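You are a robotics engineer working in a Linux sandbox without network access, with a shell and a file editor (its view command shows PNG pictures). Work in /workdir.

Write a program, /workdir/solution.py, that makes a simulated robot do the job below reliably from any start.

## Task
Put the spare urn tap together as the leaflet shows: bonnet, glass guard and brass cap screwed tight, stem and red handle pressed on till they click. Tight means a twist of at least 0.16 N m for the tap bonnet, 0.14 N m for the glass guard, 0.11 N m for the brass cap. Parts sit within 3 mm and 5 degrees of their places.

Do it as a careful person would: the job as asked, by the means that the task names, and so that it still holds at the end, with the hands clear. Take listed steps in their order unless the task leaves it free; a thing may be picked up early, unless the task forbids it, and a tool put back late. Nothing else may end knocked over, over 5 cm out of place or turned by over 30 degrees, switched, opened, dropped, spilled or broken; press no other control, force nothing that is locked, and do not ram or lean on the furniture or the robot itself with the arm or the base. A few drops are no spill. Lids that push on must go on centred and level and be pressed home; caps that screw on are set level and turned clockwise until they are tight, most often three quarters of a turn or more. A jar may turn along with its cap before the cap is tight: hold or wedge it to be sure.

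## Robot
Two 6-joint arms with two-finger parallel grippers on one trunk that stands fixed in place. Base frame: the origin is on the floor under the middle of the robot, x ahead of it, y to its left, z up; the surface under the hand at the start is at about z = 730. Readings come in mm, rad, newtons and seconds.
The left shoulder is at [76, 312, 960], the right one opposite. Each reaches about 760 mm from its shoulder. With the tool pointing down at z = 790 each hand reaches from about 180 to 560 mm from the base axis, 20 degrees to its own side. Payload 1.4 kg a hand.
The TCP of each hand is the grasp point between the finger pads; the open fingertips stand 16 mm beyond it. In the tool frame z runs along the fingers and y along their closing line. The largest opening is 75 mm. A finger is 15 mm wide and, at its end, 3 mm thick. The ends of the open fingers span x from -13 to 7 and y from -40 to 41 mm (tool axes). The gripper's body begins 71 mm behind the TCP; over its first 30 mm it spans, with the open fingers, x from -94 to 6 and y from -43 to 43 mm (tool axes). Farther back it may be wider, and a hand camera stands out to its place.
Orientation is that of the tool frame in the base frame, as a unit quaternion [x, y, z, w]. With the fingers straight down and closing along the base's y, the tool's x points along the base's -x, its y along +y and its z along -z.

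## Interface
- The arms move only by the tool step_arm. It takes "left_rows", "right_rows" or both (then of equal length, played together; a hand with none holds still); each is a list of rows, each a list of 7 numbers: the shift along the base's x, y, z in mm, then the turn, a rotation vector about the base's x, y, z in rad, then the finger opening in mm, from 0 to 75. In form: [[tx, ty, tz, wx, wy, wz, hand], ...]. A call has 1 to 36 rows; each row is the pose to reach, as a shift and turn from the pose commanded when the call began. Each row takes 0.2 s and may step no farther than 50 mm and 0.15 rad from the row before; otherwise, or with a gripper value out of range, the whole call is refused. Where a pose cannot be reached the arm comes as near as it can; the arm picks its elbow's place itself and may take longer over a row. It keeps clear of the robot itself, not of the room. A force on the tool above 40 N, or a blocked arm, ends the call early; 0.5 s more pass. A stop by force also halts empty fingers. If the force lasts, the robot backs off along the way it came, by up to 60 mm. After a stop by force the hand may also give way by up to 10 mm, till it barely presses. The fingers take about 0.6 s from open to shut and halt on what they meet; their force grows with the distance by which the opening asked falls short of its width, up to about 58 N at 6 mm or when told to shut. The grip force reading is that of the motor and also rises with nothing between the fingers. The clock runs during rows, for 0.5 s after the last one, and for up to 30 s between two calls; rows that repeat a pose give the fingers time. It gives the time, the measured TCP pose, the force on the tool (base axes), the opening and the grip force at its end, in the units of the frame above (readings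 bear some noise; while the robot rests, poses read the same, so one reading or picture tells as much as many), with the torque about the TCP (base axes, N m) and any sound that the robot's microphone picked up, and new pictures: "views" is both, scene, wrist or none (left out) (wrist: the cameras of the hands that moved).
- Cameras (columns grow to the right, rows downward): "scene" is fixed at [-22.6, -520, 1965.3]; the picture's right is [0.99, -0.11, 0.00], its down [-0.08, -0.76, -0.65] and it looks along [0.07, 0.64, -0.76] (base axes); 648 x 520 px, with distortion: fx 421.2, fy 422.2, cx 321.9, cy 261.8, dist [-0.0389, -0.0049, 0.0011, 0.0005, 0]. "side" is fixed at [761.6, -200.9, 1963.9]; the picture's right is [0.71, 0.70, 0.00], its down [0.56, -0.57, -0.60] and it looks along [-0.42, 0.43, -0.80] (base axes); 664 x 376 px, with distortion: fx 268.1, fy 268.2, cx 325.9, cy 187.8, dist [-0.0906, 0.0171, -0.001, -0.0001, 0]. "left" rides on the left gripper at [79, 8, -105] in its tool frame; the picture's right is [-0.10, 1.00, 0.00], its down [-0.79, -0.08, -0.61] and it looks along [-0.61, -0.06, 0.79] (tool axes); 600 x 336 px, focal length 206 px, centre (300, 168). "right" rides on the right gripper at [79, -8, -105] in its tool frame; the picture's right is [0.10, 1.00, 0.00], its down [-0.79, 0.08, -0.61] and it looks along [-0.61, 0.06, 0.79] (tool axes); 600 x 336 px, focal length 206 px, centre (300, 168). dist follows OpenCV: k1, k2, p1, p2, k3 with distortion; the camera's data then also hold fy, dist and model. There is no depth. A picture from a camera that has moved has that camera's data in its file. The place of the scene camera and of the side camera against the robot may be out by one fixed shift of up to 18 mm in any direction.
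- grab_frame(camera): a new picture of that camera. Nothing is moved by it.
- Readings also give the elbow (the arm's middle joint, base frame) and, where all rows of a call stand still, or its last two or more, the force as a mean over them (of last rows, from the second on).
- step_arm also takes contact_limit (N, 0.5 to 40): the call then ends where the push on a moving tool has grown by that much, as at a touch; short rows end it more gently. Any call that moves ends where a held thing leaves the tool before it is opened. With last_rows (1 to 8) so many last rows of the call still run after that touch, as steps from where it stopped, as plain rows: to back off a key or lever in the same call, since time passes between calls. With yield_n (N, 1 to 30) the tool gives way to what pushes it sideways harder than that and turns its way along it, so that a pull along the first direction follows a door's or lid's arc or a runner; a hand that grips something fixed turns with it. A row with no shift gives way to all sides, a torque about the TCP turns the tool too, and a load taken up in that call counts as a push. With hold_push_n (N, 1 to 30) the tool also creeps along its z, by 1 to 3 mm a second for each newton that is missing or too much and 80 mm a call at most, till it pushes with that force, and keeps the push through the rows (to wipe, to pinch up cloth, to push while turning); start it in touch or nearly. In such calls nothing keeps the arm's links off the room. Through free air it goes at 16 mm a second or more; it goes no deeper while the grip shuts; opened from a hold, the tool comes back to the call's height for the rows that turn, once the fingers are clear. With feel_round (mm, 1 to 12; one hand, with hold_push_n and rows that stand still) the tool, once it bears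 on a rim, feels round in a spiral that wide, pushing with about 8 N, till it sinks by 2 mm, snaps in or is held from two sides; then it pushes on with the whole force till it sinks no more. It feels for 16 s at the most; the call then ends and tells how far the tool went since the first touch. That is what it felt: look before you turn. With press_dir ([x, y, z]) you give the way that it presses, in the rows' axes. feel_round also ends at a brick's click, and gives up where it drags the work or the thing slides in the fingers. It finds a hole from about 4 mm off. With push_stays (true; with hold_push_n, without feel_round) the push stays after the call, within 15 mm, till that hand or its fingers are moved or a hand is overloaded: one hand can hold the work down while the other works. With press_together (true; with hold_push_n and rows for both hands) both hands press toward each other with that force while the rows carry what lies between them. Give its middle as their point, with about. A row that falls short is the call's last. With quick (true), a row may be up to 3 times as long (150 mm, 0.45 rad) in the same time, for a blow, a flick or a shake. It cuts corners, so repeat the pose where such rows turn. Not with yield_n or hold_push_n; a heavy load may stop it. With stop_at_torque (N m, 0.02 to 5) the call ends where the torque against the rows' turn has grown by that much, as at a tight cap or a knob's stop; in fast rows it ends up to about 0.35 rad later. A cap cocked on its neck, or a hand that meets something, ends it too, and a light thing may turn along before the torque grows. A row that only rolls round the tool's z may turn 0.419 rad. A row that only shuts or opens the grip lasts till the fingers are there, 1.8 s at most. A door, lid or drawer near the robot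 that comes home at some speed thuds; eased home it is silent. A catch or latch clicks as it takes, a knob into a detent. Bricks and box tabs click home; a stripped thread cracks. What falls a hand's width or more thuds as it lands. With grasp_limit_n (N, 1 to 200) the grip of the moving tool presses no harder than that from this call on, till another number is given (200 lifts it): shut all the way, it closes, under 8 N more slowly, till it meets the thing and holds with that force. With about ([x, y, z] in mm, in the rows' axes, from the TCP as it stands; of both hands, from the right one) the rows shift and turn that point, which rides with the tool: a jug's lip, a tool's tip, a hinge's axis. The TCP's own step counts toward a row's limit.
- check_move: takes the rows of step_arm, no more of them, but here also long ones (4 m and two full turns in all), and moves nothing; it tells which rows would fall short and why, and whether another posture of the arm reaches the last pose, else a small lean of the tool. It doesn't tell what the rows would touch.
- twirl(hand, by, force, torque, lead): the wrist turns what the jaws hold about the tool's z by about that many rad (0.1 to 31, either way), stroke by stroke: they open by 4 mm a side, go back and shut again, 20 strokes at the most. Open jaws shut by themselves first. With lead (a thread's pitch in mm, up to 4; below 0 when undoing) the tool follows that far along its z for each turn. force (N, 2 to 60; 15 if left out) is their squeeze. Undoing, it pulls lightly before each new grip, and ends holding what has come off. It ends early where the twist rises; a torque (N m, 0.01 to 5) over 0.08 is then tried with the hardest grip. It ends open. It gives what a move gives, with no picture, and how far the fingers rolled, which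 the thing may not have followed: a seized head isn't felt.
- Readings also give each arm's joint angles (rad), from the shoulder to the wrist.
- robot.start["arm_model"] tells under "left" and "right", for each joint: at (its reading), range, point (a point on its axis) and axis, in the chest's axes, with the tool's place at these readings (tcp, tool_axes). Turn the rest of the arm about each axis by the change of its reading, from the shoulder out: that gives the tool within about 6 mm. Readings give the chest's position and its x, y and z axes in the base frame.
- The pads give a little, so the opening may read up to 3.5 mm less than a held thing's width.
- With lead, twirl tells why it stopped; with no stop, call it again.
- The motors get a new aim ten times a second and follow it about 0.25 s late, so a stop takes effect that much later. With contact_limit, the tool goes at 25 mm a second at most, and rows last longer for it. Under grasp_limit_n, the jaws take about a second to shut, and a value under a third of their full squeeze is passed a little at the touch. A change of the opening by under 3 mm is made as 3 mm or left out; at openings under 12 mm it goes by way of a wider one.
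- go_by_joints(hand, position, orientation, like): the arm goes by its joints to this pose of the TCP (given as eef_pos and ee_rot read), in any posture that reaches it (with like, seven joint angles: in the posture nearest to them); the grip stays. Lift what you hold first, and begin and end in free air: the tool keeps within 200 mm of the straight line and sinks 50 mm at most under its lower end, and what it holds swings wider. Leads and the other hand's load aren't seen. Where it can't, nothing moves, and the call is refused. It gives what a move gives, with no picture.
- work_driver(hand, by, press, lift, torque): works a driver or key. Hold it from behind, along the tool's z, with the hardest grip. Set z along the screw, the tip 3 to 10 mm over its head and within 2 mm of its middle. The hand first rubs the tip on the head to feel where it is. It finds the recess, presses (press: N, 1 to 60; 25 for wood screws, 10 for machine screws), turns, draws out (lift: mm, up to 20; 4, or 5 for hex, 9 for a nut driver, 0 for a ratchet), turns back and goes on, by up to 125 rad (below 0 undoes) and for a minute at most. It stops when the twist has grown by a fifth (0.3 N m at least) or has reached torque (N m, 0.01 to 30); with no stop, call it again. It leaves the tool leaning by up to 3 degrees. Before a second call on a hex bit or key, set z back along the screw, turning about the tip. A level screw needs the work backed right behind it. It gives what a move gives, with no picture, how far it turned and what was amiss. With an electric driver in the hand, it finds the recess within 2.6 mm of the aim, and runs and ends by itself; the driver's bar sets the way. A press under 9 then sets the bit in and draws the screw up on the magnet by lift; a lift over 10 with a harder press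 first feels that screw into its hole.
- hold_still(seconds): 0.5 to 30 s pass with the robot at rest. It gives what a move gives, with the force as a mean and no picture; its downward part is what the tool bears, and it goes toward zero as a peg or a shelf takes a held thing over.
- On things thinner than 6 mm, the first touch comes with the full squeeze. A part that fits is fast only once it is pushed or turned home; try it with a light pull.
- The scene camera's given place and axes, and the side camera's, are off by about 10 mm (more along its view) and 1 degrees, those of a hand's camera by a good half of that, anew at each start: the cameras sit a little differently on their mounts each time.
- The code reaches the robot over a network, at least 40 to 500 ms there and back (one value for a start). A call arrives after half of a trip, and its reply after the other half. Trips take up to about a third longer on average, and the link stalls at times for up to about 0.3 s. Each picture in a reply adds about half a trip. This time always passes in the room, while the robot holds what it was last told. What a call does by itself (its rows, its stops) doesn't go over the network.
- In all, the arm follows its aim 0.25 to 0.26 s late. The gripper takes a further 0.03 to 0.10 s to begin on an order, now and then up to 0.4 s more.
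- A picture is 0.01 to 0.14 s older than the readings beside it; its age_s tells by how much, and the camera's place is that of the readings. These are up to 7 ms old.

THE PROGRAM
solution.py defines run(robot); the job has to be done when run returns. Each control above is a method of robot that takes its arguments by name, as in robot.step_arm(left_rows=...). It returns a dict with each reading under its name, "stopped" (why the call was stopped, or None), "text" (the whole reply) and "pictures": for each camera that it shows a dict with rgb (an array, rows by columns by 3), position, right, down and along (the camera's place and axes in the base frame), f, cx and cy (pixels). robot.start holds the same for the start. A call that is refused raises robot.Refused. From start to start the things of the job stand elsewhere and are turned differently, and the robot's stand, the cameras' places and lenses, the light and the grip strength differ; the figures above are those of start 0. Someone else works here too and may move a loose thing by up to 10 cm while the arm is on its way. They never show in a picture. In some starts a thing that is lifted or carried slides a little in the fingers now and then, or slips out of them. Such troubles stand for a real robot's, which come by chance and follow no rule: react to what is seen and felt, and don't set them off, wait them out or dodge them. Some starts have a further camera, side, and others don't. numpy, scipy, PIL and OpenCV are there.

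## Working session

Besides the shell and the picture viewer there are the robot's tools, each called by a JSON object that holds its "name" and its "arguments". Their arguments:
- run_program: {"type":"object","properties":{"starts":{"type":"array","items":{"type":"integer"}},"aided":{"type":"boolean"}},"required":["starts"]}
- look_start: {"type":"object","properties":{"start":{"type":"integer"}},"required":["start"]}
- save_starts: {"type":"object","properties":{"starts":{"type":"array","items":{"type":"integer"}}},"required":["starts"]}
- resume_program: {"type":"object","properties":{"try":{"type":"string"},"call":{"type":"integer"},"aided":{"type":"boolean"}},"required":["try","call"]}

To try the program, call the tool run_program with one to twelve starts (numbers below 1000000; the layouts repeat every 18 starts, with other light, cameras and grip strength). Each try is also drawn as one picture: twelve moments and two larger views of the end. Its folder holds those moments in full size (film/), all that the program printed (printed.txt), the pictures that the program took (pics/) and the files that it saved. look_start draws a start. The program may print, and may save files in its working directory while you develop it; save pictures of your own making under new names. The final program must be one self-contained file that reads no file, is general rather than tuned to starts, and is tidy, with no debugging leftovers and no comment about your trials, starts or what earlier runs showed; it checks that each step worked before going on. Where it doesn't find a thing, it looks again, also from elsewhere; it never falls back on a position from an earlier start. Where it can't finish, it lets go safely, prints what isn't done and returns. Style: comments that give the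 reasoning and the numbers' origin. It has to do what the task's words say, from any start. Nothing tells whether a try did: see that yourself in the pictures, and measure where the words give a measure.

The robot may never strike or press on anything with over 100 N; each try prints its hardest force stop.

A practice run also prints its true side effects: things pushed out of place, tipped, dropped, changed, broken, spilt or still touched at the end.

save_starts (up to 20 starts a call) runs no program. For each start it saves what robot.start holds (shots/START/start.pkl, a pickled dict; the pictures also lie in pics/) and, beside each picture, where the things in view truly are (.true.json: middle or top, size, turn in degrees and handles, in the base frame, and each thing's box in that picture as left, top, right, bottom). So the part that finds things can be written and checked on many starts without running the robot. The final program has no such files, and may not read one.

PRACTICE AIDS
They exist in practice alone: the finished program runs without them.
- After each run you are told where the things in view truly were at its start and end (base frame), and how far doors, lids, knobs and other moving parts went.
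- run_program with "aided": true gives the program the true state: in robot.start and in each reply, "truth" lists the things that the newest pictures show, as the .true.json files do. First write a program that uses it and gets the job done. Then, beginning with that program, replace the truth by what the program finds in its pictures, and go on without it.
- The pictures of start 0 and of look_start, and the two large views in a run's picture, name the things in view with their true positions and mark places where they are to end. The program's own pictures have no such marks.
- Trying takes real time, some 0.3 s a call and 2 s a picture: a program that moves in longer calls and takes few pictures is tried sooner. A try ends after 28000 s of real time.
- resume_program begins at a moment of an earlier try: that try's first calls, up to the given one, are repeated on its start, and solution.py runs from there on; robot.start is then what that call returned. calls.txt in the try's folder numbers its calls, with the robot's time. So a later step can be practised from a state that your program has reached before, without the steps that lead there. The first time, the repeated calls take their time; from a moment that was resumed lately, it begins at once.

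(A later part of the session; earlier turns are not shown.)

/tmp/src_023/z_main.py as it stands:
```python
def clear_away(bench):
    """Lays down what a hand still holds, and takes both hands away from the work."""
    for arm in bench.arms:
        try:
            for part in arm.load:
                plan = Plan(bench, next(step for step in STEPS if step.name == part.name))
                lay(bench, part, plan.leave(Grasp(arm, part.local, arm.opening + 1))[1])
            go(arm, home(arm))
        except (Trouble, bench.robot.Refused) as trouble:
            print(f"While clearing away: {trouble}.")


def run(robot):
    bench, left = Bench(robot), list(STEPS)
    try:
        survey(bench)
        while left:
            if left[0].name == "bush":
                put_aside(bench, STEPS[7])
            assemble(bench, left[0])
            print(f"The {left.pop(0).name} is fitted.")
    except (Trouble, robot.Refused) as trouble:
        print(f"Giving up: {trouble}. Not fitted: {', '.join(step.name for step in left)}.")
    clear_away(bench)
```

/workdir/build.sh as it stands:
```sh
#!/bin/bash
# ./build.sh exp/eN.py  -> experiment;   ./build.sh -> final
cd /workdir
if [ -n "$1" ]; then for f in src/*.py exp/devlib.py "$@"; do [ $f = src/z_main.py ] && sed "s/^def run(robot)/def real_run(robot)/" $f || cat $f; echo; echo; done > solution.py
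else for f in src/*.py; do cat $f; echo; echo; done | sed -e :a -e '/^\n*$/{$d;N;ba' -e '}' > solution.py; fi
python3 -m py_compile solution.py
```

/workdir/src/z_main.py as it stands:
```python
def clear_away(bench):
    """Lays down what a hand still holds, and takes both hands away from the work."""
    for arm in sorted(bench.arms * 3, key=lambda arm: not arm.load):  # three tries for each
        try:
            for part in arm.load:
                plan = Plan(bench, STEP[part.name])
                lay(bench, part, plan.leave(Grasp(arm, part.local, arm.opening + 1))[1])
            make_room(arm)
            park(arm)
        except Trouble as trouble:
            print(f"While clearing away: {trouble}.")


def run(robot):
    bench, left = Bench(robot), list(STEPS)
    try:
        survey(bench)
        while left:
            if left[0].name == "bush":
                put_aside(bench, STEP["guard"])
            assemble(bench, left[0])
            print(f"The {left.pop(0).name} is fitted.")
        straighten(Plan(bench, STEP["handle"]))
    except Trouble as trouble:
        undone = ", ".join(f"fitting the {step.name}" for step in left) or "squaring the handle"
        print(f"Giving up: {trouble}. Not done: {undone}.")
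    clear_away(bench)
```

```bash
cd /workdir && cat exp/all.py && cat exp/devlib.py | head -150 && cat exp/sum.sh exp/ev.sh
```

```text
def main(robot): real_run(robot)
# ---- development only: logging and truth
import pickle, builtins, traceback, time, resource
cv2.setNumThreads(0)
_f=open('out.txt','a')
def print(*a): 'is fitted' in a[0] or say('TROUBLE',*a)
def say(*a): builtins.print(*a,file=_f,flush=True)
np.set_printoptions(suppress=True,precision=2,linewidth=200)
TRUTH={};VIEWS=[];B=[];START=[];RECS=[]
NAMES={'seat':'silicone seat','stem':'tap stem','spring':'tap spring','bonnet':'tap bonnet','handle':'red tap handle','bush':'rubber bush','tube':'sight glass tube','guard':'glass guard','cap':'brass cap','stand':'tap service stand'}
class Spy:
    def __init__(s,robot):
        s.robot=robot;s.start=robot.start;s.Refused=robot.Refused;s.n=0;s.tr(robot.start)
    def tr(s,r):
        for t in r.get('truth',[]) or []:
            o=TRUTH.get(t['name'])
            if o and norm(np.array(o['centre'])-t['centre'])>4 and not any(NAMES[p.name]==t['name'] for a in (B[0].arms if B else []) for p in a.load): say('    TRUTH moved',t['name'],o['centre'],t['centre'],'tilt',t['tilt'])
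            TRUTH[t['name']]=t
    def __getattr__(s,name):
        def f(**k):
            r=getattr(s.robot,name)(**k);s.n+=1;s.last=r
            if name!='grab_frame':
                h=k.get('hand') or ('left' if 'left_rows' in k else 'right');rows=k.get(h+'_rows')
                opt={a:(np.round(b,2).tolist() if not isinstance(b,str) else b) for a,b in k.items() if not a.endswith('_rows') and a!='hand'}
                extra=[l for l in r['text'].split('\n') if l and not l.startswith(('left_','right_','time_s','chest')) and 'joints allow' not in l]
                say(f'  #{s.n} t{r["time_s"]:.0f} {name[:4]} {h[0]}',(len(rows),np.round(rows[-1],1).tolist()) if rows else '',opt or '','p',np.array(r[h+'_eef_pos']),'F',np.array(r[h+'_force']),'T',np.array(r[h+'_torque']),'op',r[h+'_opening'],r[h+'_grasp_force'],r['stopped'] or '',extra or '',lag(h,k,r))
            s.tr(r);return r
        return f
def lag(h,k,r):
    if not B or h+'_rows' not in k: return ''
    a=B[0].arms[h=='right'];t=twist_to(moved(a.aim,np.array(k[h+'_rows'][-1][:6])),read_pose(r,h));return 'lag '+str((t*[1,1,1,57,57,57]).round(1))
def tru(n):
    t=TRUTH.get(NAMES[n]);return t and (t['centre'],t['yaw'],t['tilt'])
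def show(T): return f'{T[:3,3].round(1)} z{T[:3,2].round(2)} yaw{heading(T[:3,0])/DEG:.1f}'
def keep(view,name,items=(),c=None,r=60,size=400):
    im=np.clip(255*(np.maximum(view.image,0)/1.35)**0.7,0,255).astype('uint8')[...,::-1].copy()
    if c is None: s=size/600*1.5;M=np.array([[-s,0,599*s],[0,-s,335*s]]);wh=(int(600*s),int(336*s))
    else:
        d=norm(c-view.T[:3,3]);s=size/2/(r*view.f/d);u=view.project(c);M=np.array([[-s,0,size/2+s*u[0]],[0,-s,size/2+s*u[1]]]);wh=(size,size)
    o=cv2.warpAffine(im,M,wh,flags=cv2.INTER_CUBIC)
    for shape,T in items:
        e=Edges(shape,T,view,120 if shape is not STAND else 600)
        for uv,ou in zip(e.uv,e.outer):
            x,y=np.round(M@[uv[0],uv[1],1]).astype(int)
            if 0<=x<o.shape[1] and 0<=y<o.shape[0]: o[y:y+2,x:x+2]=(0,255,0) if ou else (255,0,255)
    VIEWS.append(name);cv2.imwrite(f'v{name}.jpg',o)
def run(robot):
    t0=time.time();START.append({k:v for k,v in robot.start.items()})
    try: main(Spy(robot))
    except Exception: say(traceback.format_exc());builtins.print(traceback.format_exc()[-200:])
    say('real',round(time.time()-t0),'cpu',round(time.process_time()),'MB',resource.getrusage(0).ru_maxrss//1000)
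    if B: refresh(B[0]);pickle.dump(RECS,open('recs.pkl','wb'))
def refresh(b):
    for c in b.cameras:
        if hasattr(c,'rec') and (c.rec['n']>=b.robot.n-12 or b.robot.n<60):
            c.rec['T']=c.T;c.rec['things']={t.name+str(k)*(t.name=='board'):(t.T,t.holder is b.stand) for k,t in enumerate([*b.boards,b.stand,*b.parts.values(),b.leaflet]) if t.known}
_bi=Bench.__init__
def _b(self,robot): _bi(self,robot);B.append(self)
Bench.__init__=_b
_snap=Bench.snap
def _s(self,arm):
    refresh(self);v=_snap(self,arm);v.n=self.robot.n;v.side=arm.side;o=self.other(arm);p=self.robot.last['pictures'][arm.side]
    v.rec=dict(n=v.n,side=arm.side,pic={k:p[k] for k in('f','cx','cy')},T=v.T,truth=dict(TRUTH),hands=[(round(2*arm.opening)/2,v.hands[0][1]),(round(o.opening),v.hands[1][1])],tag='',things={});RECS.append(v.rec);v.camera.rec=v.rec;return v
Bench.snap=_s
def checkpoint(b,name):
    th=b.world.things;ix=lambda h:None if h is None else ('a',b.arms.index(h)) if h in b.arms else ('t',th.index(h))
    D=dict(n=b.robot.n,mean=b.world.mean,cov=b.world.cov,things=[(t.name,t.slot,t.local,t.known,ix(t.holder),getattr(t,'leads',[])) for t in th],arms=[(a.aim,a.reading,a.ordered) for a in b.arms],start=START[0],views=[th.index(c) for c in b.cameras],truth=TRUTH)
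    pickle.dump(D,open(f'ck_{name}.pkl','wb'));say('CHECKPOINT',name,'call',b.robot.n)
def restore(robot,path):
    D=pickle.load(open(path,'rb'));now=robot.start;robot.start=D['start'];b=Bench(robot);th=b.world.things;robot.n=D['n'];TRUTH.update(D['truth']);START[0]=D['start']
    old=all(x[0]!='leaflet' for x in D['things']);th=[t for t in th if not(old and t.name=='leaflet')]
    for t,(name,slot,local,known,h,leads) in zip(th,D['things']):
        t.slot,t.local,t.known,t.leads=slot,local,known,leads;t.holder=None if h is None else b.arms[h[1]] if h[0]=='a' else th[h[1]]
    b.world.mean,b.world.cov=D['mean'],D['cov']
    if old: b.leaflet.slot=b.world.claim(6)
    for a,(aim,reading,ordered) in zip(b.arms,D['arms']): a.aim,a.reading,a.ordered=aim,reading,ordered;a.note(now)
    b.cameras=[th[k] for k in D['views']];b.last_view=View(D['start']['pictures']['left'],np.eye(4))
    return b
_sight=Bench.sight
def _si(self,view,thing,*a,**k):
    T0=thing.T;f=_sight(self,view,thing,*a,**k)
    if thing.name in PARTS:
        say(f'    sight {view.side[0]} {thing.name} sup{f.support:.2f} seen{f.seen:.2f}','' if f.good else 'BAD','moved',(twist_to(T0,thing.T)*[1,1,1,57,57,57]).round(1),'err',err(self,thing))
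        self.stage(view);keep(view,f'{view.n:04d}{view.side[0]}_{thing.name}{f.support:.2f}',[(thing.shape,thing.T)]+[(STAND,self.stand.T)]*bool(norm(thing.place-self.stand.place)<230),thing.place,thing.shape.radius+22,300)
    return f
Bench.sight=_si
def err(b,thing):
    t=TRUTH.get(NAMES[thing.name]);s=TRUTH.get(NAMES['stand'])
    if not t or not s: return ''
    return f"{(thing.place-carry(b.stand.T,[0,3,46])+s['centre']-t['centre']).round(1)} tilt{angle(thing.T[:3,2],Z)/DEG:.0f}:{t['tilt']} z{t['centre'][2]-730:.0f}"
def al(g): return f'{g.arm.side[0]} a{np.arctan2(-g.held[0,2],-g.held[2,2])/DEG:.0f} {g.held[:3,3].round(0)} w{g.width:.0f}'
def wrapm(cls,name,after):
    o=getattr(cls,name)
    def f(self,*a,**k): r=o(self,*a,**k);after(self,r,*a);return r
    setattr(cls,name,f)
def wrapf(name,after):
    o=globals()[name]
    def f(*a,**k): r=o(*a,**k);after(r,*a);return r
    globals()[name]=f
def tz(n):
    t=tru(n);s=TRUTH.get(NAMES['stand'])
    if not t: return ''
    c,sn=np.cos(s['yaw']*DEG),np.sin(s['yaw']*DEG);d=np.array(t[0])-s['centre'];nk=next(x for x in STEPS if x.name==n).neck
    return f"true({c*d[0]+sn*d[1]:.0f},{-sn*d[0]+c*d[1]+3-nk[1]:.0f},z{t[0][2]-730:.0f} yaw{wrap((t[1]-s['yaw'])*DEG)/DEG:.0f} tilt{t[2]})"
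def ev(*a): say('EV',f'#{B[0].robot.n}',*a)
wrapm(Plan,'cheapest',lambda s,r,*a:setattr(s,'cost',r[0]))
wrapm(Plan,'take',lambda s,r,*a:ev('take',al(r[0]),f'cost{s.cost:.1f}'))
wrapm(Plan,'pushing',lambda s,r:ev('pushing',al(r[0])))
wrapm(Plan,'turning',lambda s,r:ev('turning',al(r[0]),len(r[1])))
wrapm(Fitting,'descend',lambda s,r,place,meets,until:ev('descend',s.height<meets-2.5,f'h{s.height:.1f} gate{meets:.1f} until{until:.1f}'))
wrapm(Fitting,'enter',lambda s,r,*a:ev('entered',f'h{s.height:.1f}',tz(s.step.name)))
wrapm(Fitting,'post_observer',lambda s,r,p:ev('observer',s.observer and round(norm(s.observer.camera.place-p)),al(s.grasp)))
wrapm(Fitting,'release',lambda s,r:checkpoint(s.bench,s.step.name+'_on'))
wrapf('locate',lambda r,b,p:ev('located',p.place.round(0),err(b,p)))
wrapf('lay',lambda r,b,p,T:ev('laid'))
wrapf('gauge',lambda r,pl,*a:ev('gauge',r and round(r,1),tz(pl.step.name)))
wrapf('press',lambda r,pl:ev('pressed'))
wrapf('stroke',lambda r,pl,g,sp:say('   stroke',round(r[0]),bool(r[1]),'z est%.1f'%pl.part.local[2,3],tz(pl.step.name),'stand',TRUTH.get(NAMES['stand'],{}).get('centre'),TRUTH.get(NAMES['stand'],{}).get('yaw'),pl.bench.stand.place.round(1),'%.1f'%(heading(pl.bench.stand.T[:3,0])/DEG)))
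wrapf('screw',lambda r,pl:ev('screwed'))
def pre(name,before):
    o=globals()[name]
    def f(*a,**k): before(*a);return o(*a,**k)
    globals()[name]=f
pre('assemble',lambda b,st:say('EV =====',st.name));wrapf('assemble',lambda r,b,st:checkpoint(b,st.name))
pre('put_aside',lambda b,st:say('EV ===== aside'));wrapf('put_aside',lambda r,b,st:checkpoint(b,'aside'))
wrapf('survey',lambda r,b:(say([(n,err(b,p) if p.known else None) for n,p in b.parts.items()]),checkpoint(b,'survey')))
def job(b,steps):
    for st in steps:
        if st.name=='bush': put_aside(b,STEPS[7])
        assemble(b,st)
    say('EV ALL DONE')
#!/bin/bash
# sum.sh RUN : only the notable events
/workdir/exp/ev.sh $1 "^EV\|^TROUBLE\|Trouble:\|Error\|^real\|TRUTH moved" "descend True\|observer\|located\|pushing\|turning\|pressed\|screwed\|EV #[0-9]* take\|entered\|laid\|gauge -\?[0-2]\.\|gauge [4-6]\..*z1\(04\|36\|82\) \|gate107\|gate139\|gate186\|TRUTH moved [a-z ]* \[\([0-9]*\)\.0, [-0-9.]*, [89][0-9.]*\] \[[0-9.]*, [-0-9.]*, [89]" | awk '/^=====/{h=h" "substr($2,1,3);next}{if(h!=""){print "="h;h=""};print}' | cut -c1-110
#!/bin/bash
# ev.sh RUNPREFIX [pattern] [exclude] : event lines of all starts of a run
for d in /workdir/runs/$1*; do echo "## $(basename $d)"; grep -a "${2:-^EV\|^TROUBLE\|Trouble:\|Error\|^real}" $d/out.txt | grep -av "${3:-XXX}" | sed 's/^EV //; s/  */ /g; s/\[ /[/g; s/\. / /g; s/\.\]/]/g; s/TROUBLE Setback:/!!/' | cut -c1-120 | uniq -c | sed 's/^ *1 //'; done
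```

```bash
cd /workdir && ./build.sh exp/all.py && df -h /workdir | tail -1 && free -m
```

```text
/dev/vda        252G  7.0G   75G   9% /
               total        used        free      shared  buff/cache   available
Mem:            3984         364        3480          13         394        3620
Swap:              0           0           0
```

{"name": "run_program", "arguments": {"starts": [48,52,45,46], "aided": true}}

```text
start 48: the program ran to its end; ended at 1976 s after 1238 calls; force stops 0; side effects: none; picture: runs/032_start48/film.png
truly, at the start (base frame, mm): tap service stand middle [512.0, 83.0, 776.0], turned -109.0 degrees; silicone seat middle [662.0, 372.0, 752.0], turned -83.0 degrees; tap spring middle [508.0, 248.0, 746.0], turned 2.0 degrees; rubber bush middle [588.0, -219.0, 745.0], turned 80.0 degrees; sight glass tube middle [523.0, -190.0, 783.0], turned -90.0 degrees; tap stem middle [576.0, 196.0, 737.0], turned 130.0 degrees; tap bonnet middle [549.0, 321.0, 758.0], turned 64.0 degrees; red tap handle middle [499.0, 214.0, 743.0], turned 37.0 degrees; glass guard middle [661.0, -140.0, 750.0], turned 120.0 degrees; brass cap middle [604.0, -171.0, 746.0], turned 167.0 degrees; first tap parts board middle [568.0, 300.0, 740.0], turned -90.0 degrees
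truly, at the end (base frame, mm): tap service stand middle [512.0, 83.0, 776.0], turned -109.0 degrees; silicone seat middle [476.0, 95.0, 810.0], turned -107.0 degrees; sight glass tube middle [527.0, 77.0, 862.0], turned -61.0 degrees; tap bonnet middle [476.0, 95.0, 828.0], turned 33.0 degrees; red tap handle middle [476.0, 95.0, 877.0], turned 70.0 degrees; glass guard middle [527.0, 77.0, 860.0], turned -157.0 degrees; brass cap middle [527.0, 77.0, 906.0], turned 174.0 degrees; first tap parts board middle [568.0, 300.0, 740.0], turned -90.0 degrees; second tap parts board middle [568.0, -150.0, 744.0], turned -90.0 degrees

start 52: the program ran to its end; ended at 2065 s after 1298 calls; force stops 0; side effects: none; picture: runs/032_start52/film.png
truly, at the start (base frame, mm): tap service stand middle [514.0, 47.0, 776.0], turned -119.0 degrees; silicone seat middle [520.0, 179.0, 752.0], turned 172.0 degrees; tap spring middle [548.0, 263.0, 746.0], turned -58.0 degrees; rubber bush middle [487.0, -175.0, 745.0], turned 92.0 degrees; sight glass tube middle [473.0, -240.0, 783.0], turned -90.0 degrees; tap stem middle [436.0, 208.0, 745.0], turned -81.0 degrees; tap bonnet middle [603.0, 213.0, 758.0], turned 12.0 degrees; red tap handle middle [530.0, 299.0, 745.0], turned 127.0 degrees; glass guard middle [607.0, -195.0, 751.0], turned -94.0 degrees; brass cap middle [422.0, -280.0, 743.0], turned 34.0 degrees; first tap parts board middle [518.0, 250.0, 740.0], turned -90.0 degrees
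truly, at the end (base frame, mm): tap service stand middle [514.0, 47.0, 776.0], turned -119.0 degrees; silicone seat middle [482.0, 65.0, 810.0], turned 159.0 degrees; rubber bush middle [529.0, 39.0, 821.0], turned 89.0 degrees; sight glass tube middle [529.0, 39.0, 862.0], turned -69.0 degrees; tap stem middle [482.0, 65.0, 835.0], turned 112.0 degrees; tap bonnet middle [481.0, 65.0, 828.0], turned -7.0 degrees; red tap handle middle [482.0, 65.0, 877.0], turned 61.0 degrees; glass guard middle [528.0, 39.0, 860.0], turned -77.0 degrees; brass cap middle [528.0, 39.0, 906.0], turned 143.0 degrees; first tap parts board middle [517.0, 251.0, 740.0], turned -90.0 degrees; second tap parts board middle [518.0, -200.0, 744.0], turned -90.0 degrees

start 45: the program ran to its end; ended at 1683 s after 1256 calls; force stops 0; side effects: none; picture: runs/032_start45/film.png
truly, at the start (base frame, mm): tap service stand middle [609.0, 86.0, 776.0], turned 167.0 degrees; silicone seat middle [482.0, 300.0, 752.0], turned -112.0 degrees; tap spring middle [564.0, 359.0, 746.0], turned 28.0 degrees; rubber bush middle [546.0, -107.0, 745.0], turned 22.0 degrees; sight glass tube middle [523.0, -190.0, 783.0], turned -90.0 degrees; tap stem middle [626.0, 389.0, 745.0], turned 149.0 degrees; tap bonnet middle [565.0, 313.0, 758.0], turned -57.0 degrees; red tap handle middle [520.0, 263.0, 745.0], turned -45.0 degrees; glass guard middle [481.0, -134.0, 750.0], turned 76.0 degrees; brass cap middle [549.0, -60.0, 743.0], turned 112.0 degrees; first tap parts board middle [571.0, 319.0, 740.0], turned -80.0 degrees
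truly, at the end (base frame, mm): tap service stand middle [608.0, 86.0, 776.0], turned 167.0 degrees; sight glass tube middle [605.0, 71.0, 862.0], turned -70.0 degrees; tap bonnet middle [617.0, 123.0, 828.0], turned -73.0 degrees; red tap handle middle [617.0, 124.0, 877.0], turned 167.0 degrees; glass guard middle [605.0, 71.0, 860.0], turned 130.0 degrees; brass cap middle [605.0, 71.0, 906.0], turned 87.0 degrees; first tap parts board middle [572.0, 319.0, 740.0], turned -80.0 degrees; second tap parts board middle [566.0, -151.0, 744.0], turned -90.0 degrees

start 46: the program ran to its end; ended at 1753 s after 1214 calls; force stops 0; side effects: none; picture: runs/032_start46/film.png
truly, at the start (base frame, mm): tap service stand middle [537.0, 27.0, 776.0], turned 32.0 degrees; silicone seat middle [500.0, 183.0, 752.0], turned -45.0 degrees; tap spring middle [574.0, 300.0, 746.0], turned 26.0 degrees; rubber bush middle [543.0, -289.0, 741.0], turned 6.0 degrees; sight glass tube middle [529.0, -240.0, 783.0], turned -90.0 degrees; tap stem middle [672.0, 289.0, 743.0], turned -15.0 degrees; tap bonnet middle [635.0, 246.0, 758.0], turned -180.0 degrees; red tap handle middle [549.0, 187.0, 745.0], turned 30.0 degrees; glass guard middle [533.0, -172.0, 752.0], turned -27.0 degrees; brass cap middle [487.0, -271.0, 746.0], turned 154.0 degrees; second tap parts board middle [574.0, -200.0, 744.0], turned -90.0 degrees
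truly, at the end (base frame, mm): tap service stand middle [537.0, 26.0, 776.0], turned 32.0 degrees; silicone seat middle [558.0, -6.0, 810.0], turned -56.0 degrees; rubber bush middle [528.0, 40.0, 821.0], turned 38.0 degrees; sight glass tube middle [528.0, 40.0, 862.0], turned -58.0 degrees; tap stem middle [558.0, -6.0, 835.0], turned -170.0 degrees; tap bonnet middle [558.0, -6.0, 828.0], turned 153.0 degrees; red tap handle middle [558.0, -6.0, 877.0], turned 33.0 degrees; glass guard middle [529.0, 40.0, 860.0], turned 136.0 degrees; brass cap middle [529.0, 40.0, 906.0], turned 134.0 degrees; first tap parts board middle [567.0, 250.0, 740.0], turned -90.0 degrees; second tap parts board middle [575.0, -199.0, 744.0], turned -89.0 degrees
```

```bash
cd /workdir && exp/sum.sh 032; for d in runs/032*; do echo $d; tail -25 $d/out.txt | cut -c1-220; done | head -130
```

```text
## 032_start45
= sea
#98 gauge -4.4 true(0,1,z80 yaw59 tilt0)
= ste spr bon han asi bus tub gua cap
real 2251 cpu 347 MB 330
## 032_start46
= sea
#103 gauge -4.2 true(1,-0,z80 yaw-87 tilt0)
= ste spr bon han asi
 TRUTH moved glass guard [301.0, 171.0, 746.0] [305.0, 169.0, 744.0] tilt 92
 TRUTH moved glass guard [305.0, 169.0, 744.0] [301.0, 171.0, 744.0] tilt 92
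= bus
#688 descend False h96.7 gate98.2 until95.2
= tub gua cap
real 2361 cpu 412 MB 326
## 032_start48
= sea ste spr bon han asi bus tub gua
#878 gauge 5.8 true(1,-0,z137 yaw-48 tilt0)
= cap
real 2559 cpu 510 MB 326
## 032_start52
= sea ste spr bon han asi
 TRUTH moved glass guard [301.0, -174.0, 745.0] [306.0, -174.0, 744.0] tilt 92
= bus
 TRUTH moved rubber bush [487.0, -175.0, 745.0] [506.0, -254.0, 745.0] tilt 0
 TRUTH moved sight glass tube [471.0, -238.0, 783.0] [474.0, -241.0, 783.0] tilt 0
= tub gua cap
real 2659 cpu 482 MB 327
runs/032_start45
EV #1236 screwed
    sight l cap sup0.59 seen1.00  moved [-0.7 -0.6 -0.3  0.1  0.3 -0.1] err [-0.5 -0.9 -0.4] tilt0:0 z176
EV #1237 gauge -0.4 true(-0,-1,z176 yaw-80 tilt0)
CHECKPOINT cap call 1237
EV #1237 pushing l a38 [ 2.  0. 12.] w10
  #1238 t1666 step l (7, [23.8, 55.3, -21.0, 0.1, 0.4, -0.2, 24.0])  p [600.  120.9 949. ] F [0.7 1.1 0.9] T [0.05 0.05 0.  ] op 24.3 0.1   lag [-0.1  2.4  2.2  0.2 -0.1  0.5]
    sight l handle sup0.77 seen0.86  moved [-0.2  0.2 -0.5  0.2  0.  -0.1] err [-0.2 -0.8 -0.3] tilt0:0 z147
  #1240 t1667 step l (3, [6.5, -1.7, -26.5, 0.0, 0.0, -0.0, 24.0])  p [606.1 118.9 922.8] F [-0.3  0.2  1.7] T [0.03 0.05 0.02] op 24.3 0.2   lag [-0.5  2.1  2.5  0.2 -0.2  0.7]
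    sight l handle sup0.87 seen0.88  moved [ 0.1  0.  -0.2  0.4 -0.1 -0.3] err [-0.  -0.8 -0.5] tilt1:0 z147
  #1242 t1668 step l (1, [1.0, -0.7, -4.5, 0.0, 0.0, -0.0, 24.0])  p [606.4 119.  917.4] F [-2.   0.  -0.2] T [0.01 0.02 0.02] op 24.3 0.0   lag [-1.3  2.9  1.5  0.2 -0.1  0.6]
  #1243 t1669 step l (1, [1.9, -1.5, -3.5, 0.0, -0.0, -0.0, 24.0])  p [608.3 117.2 914.2] F [-5.2  2.1  0.9] T [0.03 0.02 0.01] op 24.3 0.0   lag [-1.2  2.6  1.8  0.2 -0.1  0.7]
  #1244 t1670 step l (1, [1.0, -0.4, -4.7, 0.0, 0.0, -0.0, 24.0])  p [609.6 117.3 908.1] F [-5.6  2.  -0.4] T [0.03 0.04 0.03] op 24.3 0.0   lag [-1.   3.1  0.4  0.2  0.2  0.7]
  #1245 t1671 step l (1, [0.9, -1.1, -3.1, 0.0, -0.0, -0.0, 24.0])  p [611.3 115.4 906.8] F [-3.8  1.3  0.6] T [-0.01  0.06  0.04] op 24.3 0.1   lag [-0.2  2.3  2.2  0.2  0.1  0.7]
  #1246 t1672 step l (1, [-0.9, 0.8, -1.6, -0.0, 0.0, 0.0, 24.0])  p [610.5 115.6 903.8] F [ 2.4 -0.8  1.4] T [0.01 0.07 0.06] op 24.3 0.0   lag [-0.1  1.7  0.8  0.3  0.1  0.6]
  #1247 t1672 step l (1, [-0.0, 0.6, 1.4, -0.0, -0.0, 0.0, 24.0])  p [610.6 116.  903.8] F [ 2.4 -0.4  1. ] T [0.02 0.02 0.05] op 24.3 0.1   lag [ 0.   1.5 -0.5  0.4  0.1  0.6]
    sight l handle sup0.89 seen0.88  moved [ 0.   0.1  0.  -0.1  0.  -0. ] err [-0.  -0.7 -0.5] tilt0:0 z147
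  #1249 t1673 step l (1, [0.7, 0.0, -2.0, -0.0, 0.0, 0.0, 24.0])  p [611.  115.9 903.5] F [ 0.8 -0.3  0.8] T [0.02 0.05 0.02] op 24.3 0.0   lag [-0.2  1.4  1.1  0.5  0.   0.6]
  #1250 t1674 step l (1, [0.9, 0.2, -3.6, -0.0, 0.0, 0.0, 24.0])  p [612.3 117.  900.6] F [-2.2  1.1  0.2] T [0.05 0.01 0.02] op 24.3 0.0   lag [0.2 2.3 1.8 0.4 0.1 0.6]
  #1251 t1675 step l (1, [-0.3, -0.8, -0.6, 0.0, -0.0, 0.0, 24.0])  p [611.5 115.7 899.7] F [-3.5  1.2  0.3] T [0.03 0.   0.  ] op 24.3 0.0   lag [-0.3  1.9  1.5  0.5  0.1  0.5]
  #1252 t1676 step l (1, [0.4, 0.4, 0.3, -0.0, -0.0, 0.0, 24.0])  p [611.6 116.3 900.2] F [ 0.  -0.8  0.8] T [0.04 0.05 0.  ] op 24.3 0.0   lag [-0.6  2.   1.7  0.5  0.1  0.5]
  #1253 t1677 step l (1, [0.0, 0.0, 0.0, 0.0, 0.0, 0.0, 0.0]) {'grasp_limit_n': 25} p [612.8 115.3 900.2] F [0.5 0.1 0.9] T [0.03 0.07 0.  ] op 9.3 32.6   lag [ 0.6  1.   1.7  0.3 -0.4  0.4]
  #1254 t1678 step l (1, [0.0, 0.0, 0.0, 0.0, 0.0, 0.0, 18.3]) {'grasp_limit_n': 200} p [612.5 114.9 899.5] F [-2.3 -0.1 -0.6] T [ 0.01  0.   -0.03] op 18.2 0.1   lag [ 0.3  0.6  1.   0.2 -0.3  0.3]
  #1255 t1680 step l (5, [-11.6, 3.1, 46.6, 0.0, -0.0, 0.0, 18.3])  p [601.9 118.1 943.8] F [ 0.5  0.7 -2. ] T [-0.02 -0.08 -0.06] op 18.2 0.0   lag [ 1.3  0.7 -1.3  0.   0.1  0.3]
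  #1256 t1683 step l (14, [-326.5, 265.5, -16.9, 0.1, 0.7, 0.2, 18.3])  p [273.6 383.5 930.5] F [-0.4 -0.3 -0.4] T [0.01 0.01 0.  ] op 18.2 0.1   lag [-0.6  0.6  2.3  0.6 -0.2  0.3]
real 2251 cpu 347 MB 330
runs/032_start46
EV #1193 gauge -0.1 true(1,-0,z176 yaw102 tilt0)
CHECKPOINT cap call 1193
EV #1193 pushing r a30 [ 1.  0. 12.] w10
  #1194 t1730 step l (16, [-239.4, 334.2, -23.9, 0.1, 0.8, 0.2, 40.2])  p [273.1 379.3 928.8] F [2.3 0.6 1.1] T [ 0.04 -0.02  0.01] op 40.3 0.1   lag [ 0.4  1.3  0.5  0.6 -0.2  0.4]
  #1195 t1734 step r (16, [271.2, 376.0, 16.9, 0.2, -0.5, 0.5, 24.0])  p [544.4  -6.2 945.6] F [3.1 1.7 1.4] T [-0.04  0.03  0.03] op 24.0 0.0   lag [-0.6 -0.6  1.9 -0.1 -0.3  0. ]
    sight r handle sup0.91 seen0.93  moved [ 0.4 -0.5 -0.1 -0.   0.1 -0. ] err [ 0.5 -0.4 -0.1] tilt0:0 z147
  #1197 t1735 step r (3, [4.4, 2.1, -25.6, 0.0, 0.0, 0.0, 24.0])  p [547.8  -5.  921.3] F [0.6 1.5 1.5] T [-0.03 -0.03 -0.01] op 24.0 0.1   lag [-1.6 -1.5  3.2 -0.4 -0.2 -0.2]
    sight r handle sup0.87 seen0.86  moved [ 0.1 -0.2 -0.3 -0.2  0.   0.2] err [ 0.2 -0.8 -0.4] tilt0:0 z147
  #1199 t1736 step r (1, [1.0, 0.6, -4.0, 0.0, 0.0, 0.0, 24.0])  p [549.   -4.5 916.1] F [-5.2 -2.9 -0.7] T [-0.04 -0.02  0.01] op 24.0 0.1   lag [-1.3 -1.6  2.  -0.4 -0.  -0.2]
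  #1200 t1737 step r (1, [0.7, 0.8, -2.7, 0.0, -0.0, 0.0, 24.0])  p [550.5  -3.7 913.2] F [-4.5 -1.9 -1. ] T [-0.04  0.05  0.01] op 24.0 0.1   lag [-0.5 -1.6  1.8 -0.5  0.2 -0.2]
  #1201 t1738 step r (1, [0.1, 0.6, -3.7, 0.0, -0.0, 0.0, 24.0])  p [550.3  -3.8 906.2] F [ 6.1  4.1 -0.2] T [-0.02  0.03  0.  ] op 24.0 0.1   lag [-0.8 -2.3 -1.5 -0.7  0.2 -0.3]
  #1202 t1739 step r (1, [1.2, 1.5, -0.6, 0.0, 0.0, 0.0, 24.0])  p [552.7  -1.3 908.8] F [-6.7 -4.9 -0.6] T [-0.03 -0.05  0.01] op 24.0 0.1   lag [ 0.4 -1.3  1.8 -0.3 -0.3 -0.2]
  #1203 t1740 step r (2, [-0.3, -0.5, -7.0, -0.0, 0.0, -0.0, 24.0])  p [551.9  -1.2 901.1] F [-6.7 -3.5 -1.4] T [0.   0.02 0.02] op 24.0 0.1   lag [-0.1 -0.7  1.1 -0.2 -0.3 -0.1]
  #1204 t1741 step r (1, [0.4, -0.4, 0.6, -0.0, -0.0, -0.0, 24.0])  p [553.1  -1.  902.8] F [-5.1 -2.1 -1. ] T [-0.02 -0.05 -0.01] op 24.0 0.1   lag [ 0.7 -0.1  2.1 -0.  -0.4 -0.1]
  #1205 t1741 step r (1, [-0.8, -0.6, -1.0, -0.0, 0.0, -0.0, 24.0])  p [552.   -3.  899.8] F [5.  3.3 0.5] T [-0.02  0.01  0.  ] op 24.0 0.0   lag [ 0.3 -1.5  0.2 -0.1  0.  -0.2]
    sight r handle sup0.73 seen0.91  moved [ 0.  -0.1 -0.  -0.2  0.   0.3] err [ 0.1 -0.9 -0.5] tilt0:0 z147
  #1207 t1742 step r (1, [0.9, 1.0, -1.7, -0.0, -0.0, 0.0, 24.0])  p [551.2  -2.  896.5] F [5.4 3.6 1.5] T [-0.01  0.04  0.  ] op 24.0 0.0   lag [-1.4 -1.6 -1.4 -0.1  0.2 -0.1]
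  #1208 t1743 step r (1, [2.6, 1.1, -0.1, -0.0, -0.0, 0.0, 24.0])  p [555.6   0.5 901. ] F [-6.2 -3.3 -0.8] T [ 0.05 -0.02 -0.01] op 24.0 0.1   lag [ 0.4 -0.2  3.1  0.4 -0.  -0.1]
  #1209 t1744 step r (1, [-1.9, -1.4, -4.4, -0.0, 0.0, -0.0, 24.0])  p [552.6  -1.8 893.3] F [-4.2 -2.1 -2.3] T [0.04 0.01 0.04] op 24.0 0.1   lag [-0.7 -1.1 -0.2 -0.2  0.2 -0.2]
  #1210 t1745 step r (1, [1.0, 1.1, 3.1, 0.0, -0.0, 0.0, 24.0])  p [554.2  -0.8 896.7] F [-3.1 -1.7 -0.7] T [-0.05  0.    0.02] op 24.0 0.1   lag [-0.1 -1.1  0.1 -0.3  0.  -0.3]
  #1211 t1746 step r (1, [0.0, 0.0, 0.0, 0.0, 0.0, 0.0, 0.0]) {'grasp_limit_n': 25} p [553.4  -0.4 896.2] F [-4.7 -3.2  0.3] T [ 0.02 -0.06  0.  ] op 9.4 30.1   lag [-0.9 -0.7 -0.4 -0.1  0.3 -0.2]
  #1212 t1747 step r (1, [0.0, 0.0, 0.0, 0.0, 0.0, 0.0, 18.4]) {'grasp_limit_n': 200} p [553.4  -0.6 894.7] F [4.7 2.6 0.9] T [-0.01  0.05 -0.01] op 18.2 0.0   lag [-0.9 -0.9 -1.9 -0.2  0.3 -0.2]
  #1213 t1749 step r (5, [-9.2, -7.0, 45.0, -0.0, 0.0, -0.0, 18.4])  p [545.5  -6.7 940.1] F [ 0.8  0.4 -2. ] T [-0.02 -0.04  0.01] op 18.2 0.0   lag [ 0.4 -0.  -1.5  0.2 -0.2  0. ]
  #1214 t1753 step r (16, [-270.4, -375.1, -14.7, -0.2, 0.5, -0.6, 18.4])  p [ 275.2 -382.4  927.8] F [ 2.4 -0.5  0.3] T [ 0.02 -0.04 -0.04] op 18.2 0.1   lag [ 0.5 -0.6  0.9  0.1  0.2 -0.7]
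real 2361 cpu 412 MB 326
runs/032_start48
  #1219 t1950 step l (5, [-12.4, -4.8, 42.8, 0.0, -0.0, 0.0, 40.2])  p [511.4  70.9 954.1] F [ 1.1  0.6 -2.1] T [-0.01 -0.01 -0.02] op 40.2 0.0   lag [ 0.2  0.6 -2.1 -0.   0.4  0. ]
EV #1219 screwed
    sight l cap sup0.69 seen1.00  moved [-0.5 -0.3  0.5 -0.   0.2  0.2] err [0.1 0.6 0.4] tilt0:0 z176
EV #1220 gauge 0.4 true(1,-0,z176 yaw-77 tilt0)
CHECKPOINT cap call 1220
EV #1220 pushing l a15 [-0.  0. 13.] w17
  #1221 t1958 step l (11, [-42.0, 25.5, -18.5, -0.0, 0.5, -0.7, 25.4])  p [469.3  96.4 937.6] F [ 5.7 -3.6  2.2] T [0.03 0.05 0.01] op 25.2 0.0   lag [ 0.1  0.6 -0.1  0.6 -0.1  0.8]
    sight l handle sup0.70 seen1.00  moved [-0.3  0.3 -0.3 -0.  -0.  -0.1] err [-0.1  0.8 -0.2] tilt0:0 z147
  #1223 t1960 step l (3, [3.7, 1.0, -26.7, 0.0, -0.0, 0.0, 25.4])  p [472.4  97.9 912.5] F [-0.6  0.8  1.8] T [0.01 0.08 0.03] op 25.2 0.0   lag [-0.4  1.1  1.5  0.5 -0.   0.6]
    sight l handle sup0.75 seen1.00  moved [-0.1  0.1 -0.1 -0.1  0.  -0. ] err [-0.2  0.8 -0.3] tilt0:0 z147
  #1225 t1961 step l (1, [0.4, -0.4, -4.6, -0.0, 0.0, -0.0, 25.4])  p [472.5  97.5 907.7] F [-1.4  0.9 -0.2] T [0.01 0.02 0.07] op 25.2 0.1   lag [-0.7  1.1  1.3  0.7  0.   0.7]
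  #1226 t1962 step l (1, [0.7, -0.4, -4.4, -0.0, 0.0, -0.0, 25.4])  p [473.6  97.1 903.4] F [ 0.1 -1.3  0.6] T [ 0.03  0.03 -0.01] op 25.2 0.0   lag [-0.3  1.1  1.4  0.6 -0.1  0.7]
  #1227 t1963 step l (1, [-0.1, -0.5, -4.6, 0.0, 0.0, -0.0, 25.4])  p [473.1  96.6 898.5] F [0.3 1.1 0.4] T [0.03 0.05 0.04] op 25.2 0.0   lag [-0.7  1.1  1.2  0.6 -0.2  0.8]
  #1228 t1964 step l (1, [0.8, -0.4, -4.3, -0.0, 0.0, -0.0, 25.4])  p [473.7  96.5 894.2] F [-5.2  2.3 -0.8] T [-0.05  0.02  0.03] op 25.2 0.0   lag [-0.9  1.5  1.2  0.6 -0.3  0.6]
    sight l handle sup0.73 seen1.00  moved [-0.   0.1 -0.  -0.1 -0.  -0.1] err [-0.3  0.9 -0.3] tilt0:0 z147
  #1230 t1965 step l (1, [0.3, 0.1, -2.0, 0.0, 0.0, 0.0, 25.4])  p [474.2  95.7 892.5] F [-0.5  0.4  0.1] T [0.03 0.03 0.04] op 25.2 0.1   lag [-0.7  0.6  1.5  0.5 -0.3  0.4]
  #1231 t1966 step l (1, [0.1, 0.9, -2.3, 0.0, 0.0, 0.0, 25.4])  p [473.8  96.7 888.7] F [ 4.6 -1.6 -0.7] T [ 0.02  0.03 -0.03] op 25.2 0.1   lag [-1.2  0.7 -0.   0.5 -0.1  0.2]
  #1232 t1967 step l (1, [0.7, -0.1, -0.5, -0.0, -0.0, 0.0, 25.4])  p [474.3  97.5 888.4] F [-3.5  1.3 -0.8] T [-0.02  0.04 -0.01] op 25.2 0.0   lag [-1.4  1.6  0.1  0.5  0.2  0.1]
  #1233 t1968 step l (1, [0.2, -0.9, -0.2, -0.0, -0.0, 0.0, 25.4])  p [474.2  95.7 887.2] F [-3.7  1.9  0.5] T [-0.02 -0.02 -0.04] op 25.2 0.0   lag [-1.7  0.8 -0.9  0.7  0.2 -0.1]
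  #1234 t1969 step l (1, [0.3, 0.8, 1.0, -0.0, -0.0, 0.0, 25.4])  p [474.6  97.4 887. ] F [ 0.7  0.  -0.9] T [ 0.02  0.02 -0.03] op 25.2 0.1   lag [-1.5  1.7 -2.2  0.5  0.   0. ]
  #1235 t1970 step l (1, [0.0, 0.0, 0.0, 0.0, 0.0, 0.0, 0.0]) {'grasp_limit_n': 25} p [476.1  96.5 889.7] F [ 0.5 -0.8  1.2] T [ 0.04 -0.01 -0.02] op 17.4 24.5   lag [-0.   0.8  0.5  0.3 -0.3  0.1]
  #1236 t1971 step l (1, [0.0, 0.0, 0.0, 0.0, 0.0, 0.0, 26.4]) {'grasp_limit_n': 200} p [475.8  96.4 889.5] F [ 0.9 -0.2  0.7] T [ 0.01  0.03 -0.01] op 26.3 0.0   lag [-0.3  0.7  0.3  0.3 -0.3  0.1]
  #1237 t1973 step l (5, [-5.3, 2.4, 49.3, 0.0, -0.0, 0.0, 26.4])  p [470.5  98.5 936.9] F [-0.6  0.9 -2. ] T [-0.04  0.   -0.01] op 26.3 0.0   lag [-0.3  0.3 -1.5  0.4  0.1  0.3]
  #1238 t1976 step l (13, [-198.8, 280.7, -11.8, 0.1, 0.3, 0.3, 26.4])  p [271.5 381.2 925.2] F [ 2.2 -0.2  0.7] T [0.04 0.01 0.02] op 26.3 0.1   lag [-0.6  2.3 -1.4  0.7  0.4  0.5]
real 2559 cpu 510 MB 326
runs/032_start52
  #1280 t2036 step l (1, [3.4, -0.8, 4.1, -0.0, -0.0, 0.0, 0.0])  p [523.   30.5 919.3] F [ 5.2 -2.7  0. ] T [-0.09  0.06 -0.12] op 31.2 22.4   lag [-0.6  0.6 -2.6 -0.2  0.1  0.5]
   stroke 2 True z est175.7 true(0,-0,z176 yaw-98 tilt0) stand [514.0, 47.0, 776.0] -119.0 [513.3  47.9 731.3] -119.3
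  #1281 t2038 step l (1, [0.0, 0.0, 0.0, 0.0, 0.0, 0.0, 40.2]) {'grasp_limit_n': 200} p [523.1  30.9 919.2] F [ 2.6 -1.3  0.2] T [-0.04  0.02  0.01] op 40.2 0.1   lag [-0.5  1.  -2.7 -0.1  0.2  0.6]
  #1282 t2039 step l (5, [-13.7, -3.6, 41.2, -0.0, 0.0, 0.0, 40.2])  p [511.   25.9 959.2] F [ 0.4  0.5 -2.4] T [-0.02  0.03 -0.03] op 40.2 0.1   lag [ 1.  -0.5 -3.9 -0.1 -0.1 -0. ]
EV #1282 screwed
    sight l cap sup0.69 seen1.00  moved [-0.1  0.1  0.2  0.2  0.2 -0.1] err [0.  0.  0.2] tilt0:0 z176
EV #1283 gauge 0.2 true(0,-0,z176 yaw-98 tilt0)
CHECKPOINT cap call 1283
EV #1283 pushing l a15 [-0.  0. 13.] w17
  #1284 t2048 step l (13, [-33.7, 36.7, -22.1, 0.1, 0.5, -0.9, 25.4])  p [475.9  64.5 939.5] F [ 5.4 -3.   0.6] T [0.02 0.07 0.04] op 25.4 0.0   lag [-0.4  1.5 -1.4  0.4 -0.   0.6]
    sight l handle sup0.83 seen1.00  moved [-0.3  0.2 -0.2 -0.1 -0.   0.1] err [-0.4  0.6 -0.2] tilt0:0 z147
  #1286 t2050 step l (3, [2.4, -1.0, -26.6, -0.0, -0.0, 0.0, 25.4])  p [478.6  63.6 914.8] F [ 3.4 -3.2  1.5] T [0.05 0.03 0.02] op 25.4 0.0   lag [-0.   1.6  0.4  0.5 -0.   0.5]
    sight l handle sup0.84 seen1.00  moved [ 0.   0.1 -0.  -0.   0.1  0. ] err [-0.5  0.6 -0.2] tilt0:0 z147
  #1288 t2051 step l (1, [0.5, -0.4, -4.3, -0.0, 0.0, -0.0, 25.4])  p [479.3  62.6 911.8] F [0.  0.1 1.3] T [ 0.05  0.03 -0.01] op 25.4 0.0   lag [ 0.2  1.   1.7  0.4 -0.3  0.6]
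  #1289 t2052 step l (2, [0.3, 0.0, -5.5, -0.0, 0.0, -0.0, 25.4])  p [479.6  62.4 905.8] F [ 1.5 -0.7  1.3] T [ 0.03 -0.01 -0.01] op 25.4 0.1   lag [ 0.2  0.8  1.1  0.4 -0.5  0.7]
  #1290 t2053 step l (1, [0.5, -0.3, -3.7, -0.0, 0.0, -0.0, 25.4])  p [479.4  62.  903.1] F [-1.4 -0.3  0.6] T [0.02 0.02 0.07] op 25.4 0.2   lag [-0.5  0.7  2.1  0.2 -0.4  0.7]
  #1291 t2055 step l (2, [1.2, -0.5, -5.3, 0.0, -0.0, -0.0, 25.4])  p [480.4  61.3 897.3] F [-2.9  1.7 -0.1] T [0.02 0.05 0.04] op 25.4 0.1   lag [-0.7  0.5  1.7  0.2 -0.2  0.6]
    sight l handle sup0.84 seen0.89  moved [-0.1  0.  -0.1 -0.  -0.  -0.1] err [-0.5  0.6 -0.3] tilt0:0 z147
  #1293 t2056 step l (1, [-0.0, -0.1, -2.0, -0.0, -0.0, 0.0, 25.4])  p [481.3  60.9 896.1] F [-0.8 -0.1  0.4] T [0.02 0.03 0.02] op 25.4 0.0   lag [ 0.2  0.2  2.5  0.2 -0.2  0.6]
  #1294 t2057 step l (1, [-0.9, 0.2, -2.8, -0.0, -0.0, 0.0, 25.4])  p [480.4  61.  891.5] F [ 1.6 -1.1  1.1] T [0.03 0.03 0.01] op 25.4 0.1   lag [ 0.2  0.1  0.7  0.3 -0.1  0.5]
  #1295 t2058 step l (1, [0.0, 0.0, 0.0, 0.0, 0.0, 0.0, 0.0]) {'grasp_limit_n': 25} p [479.6  61.5 889.7] F [ 4.1 -2.6  0.9] T [0.03 0.02 0.02] op 17.6 21.2   lag [-0.6  0.6 -1.1  0.1 -0.1  0.6]
  #1296 t2060 step l (1, [0.0, 0.0, 0.0, 0.0, 0.0, 0.0, 26.6]) {'grasp_limit_n': 200} p [479.7  61.  890.2] F [-2.4  0.  -1.1] T [ 0.03 -0.02  0.  ] op 26.5 0.1   lag [-0.5  0.1 -0.6  0.3  0.1  0.4]
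  #1297 t2062 step l (5, [-4.8, 3.2, 48.6, 0.0, 0.0, 0.0, 26.6])  p [476.4  63.7 938.6] F [-3.6  2.7 -1.9] T [-0.02 -0.03 -0.03] op 26.5 0.0   lag [ 1.  -0.4 -0.8 -0.2 -0.1  0.2]
  #1298 t2065 step l (14, [-205.4, 319.1, -10.6, 0.1, 0.3, 0.5, 26.6])  p [270.5 381.4 930.7] F [ 2.3 -0.4  0.2] T [0.03 0.03 0.01] op 26.5 0.1   lag [ 0.5 -1.8  2.   0.2 -0.2  0.5]
real 2659 cpu 482 MB 327
```

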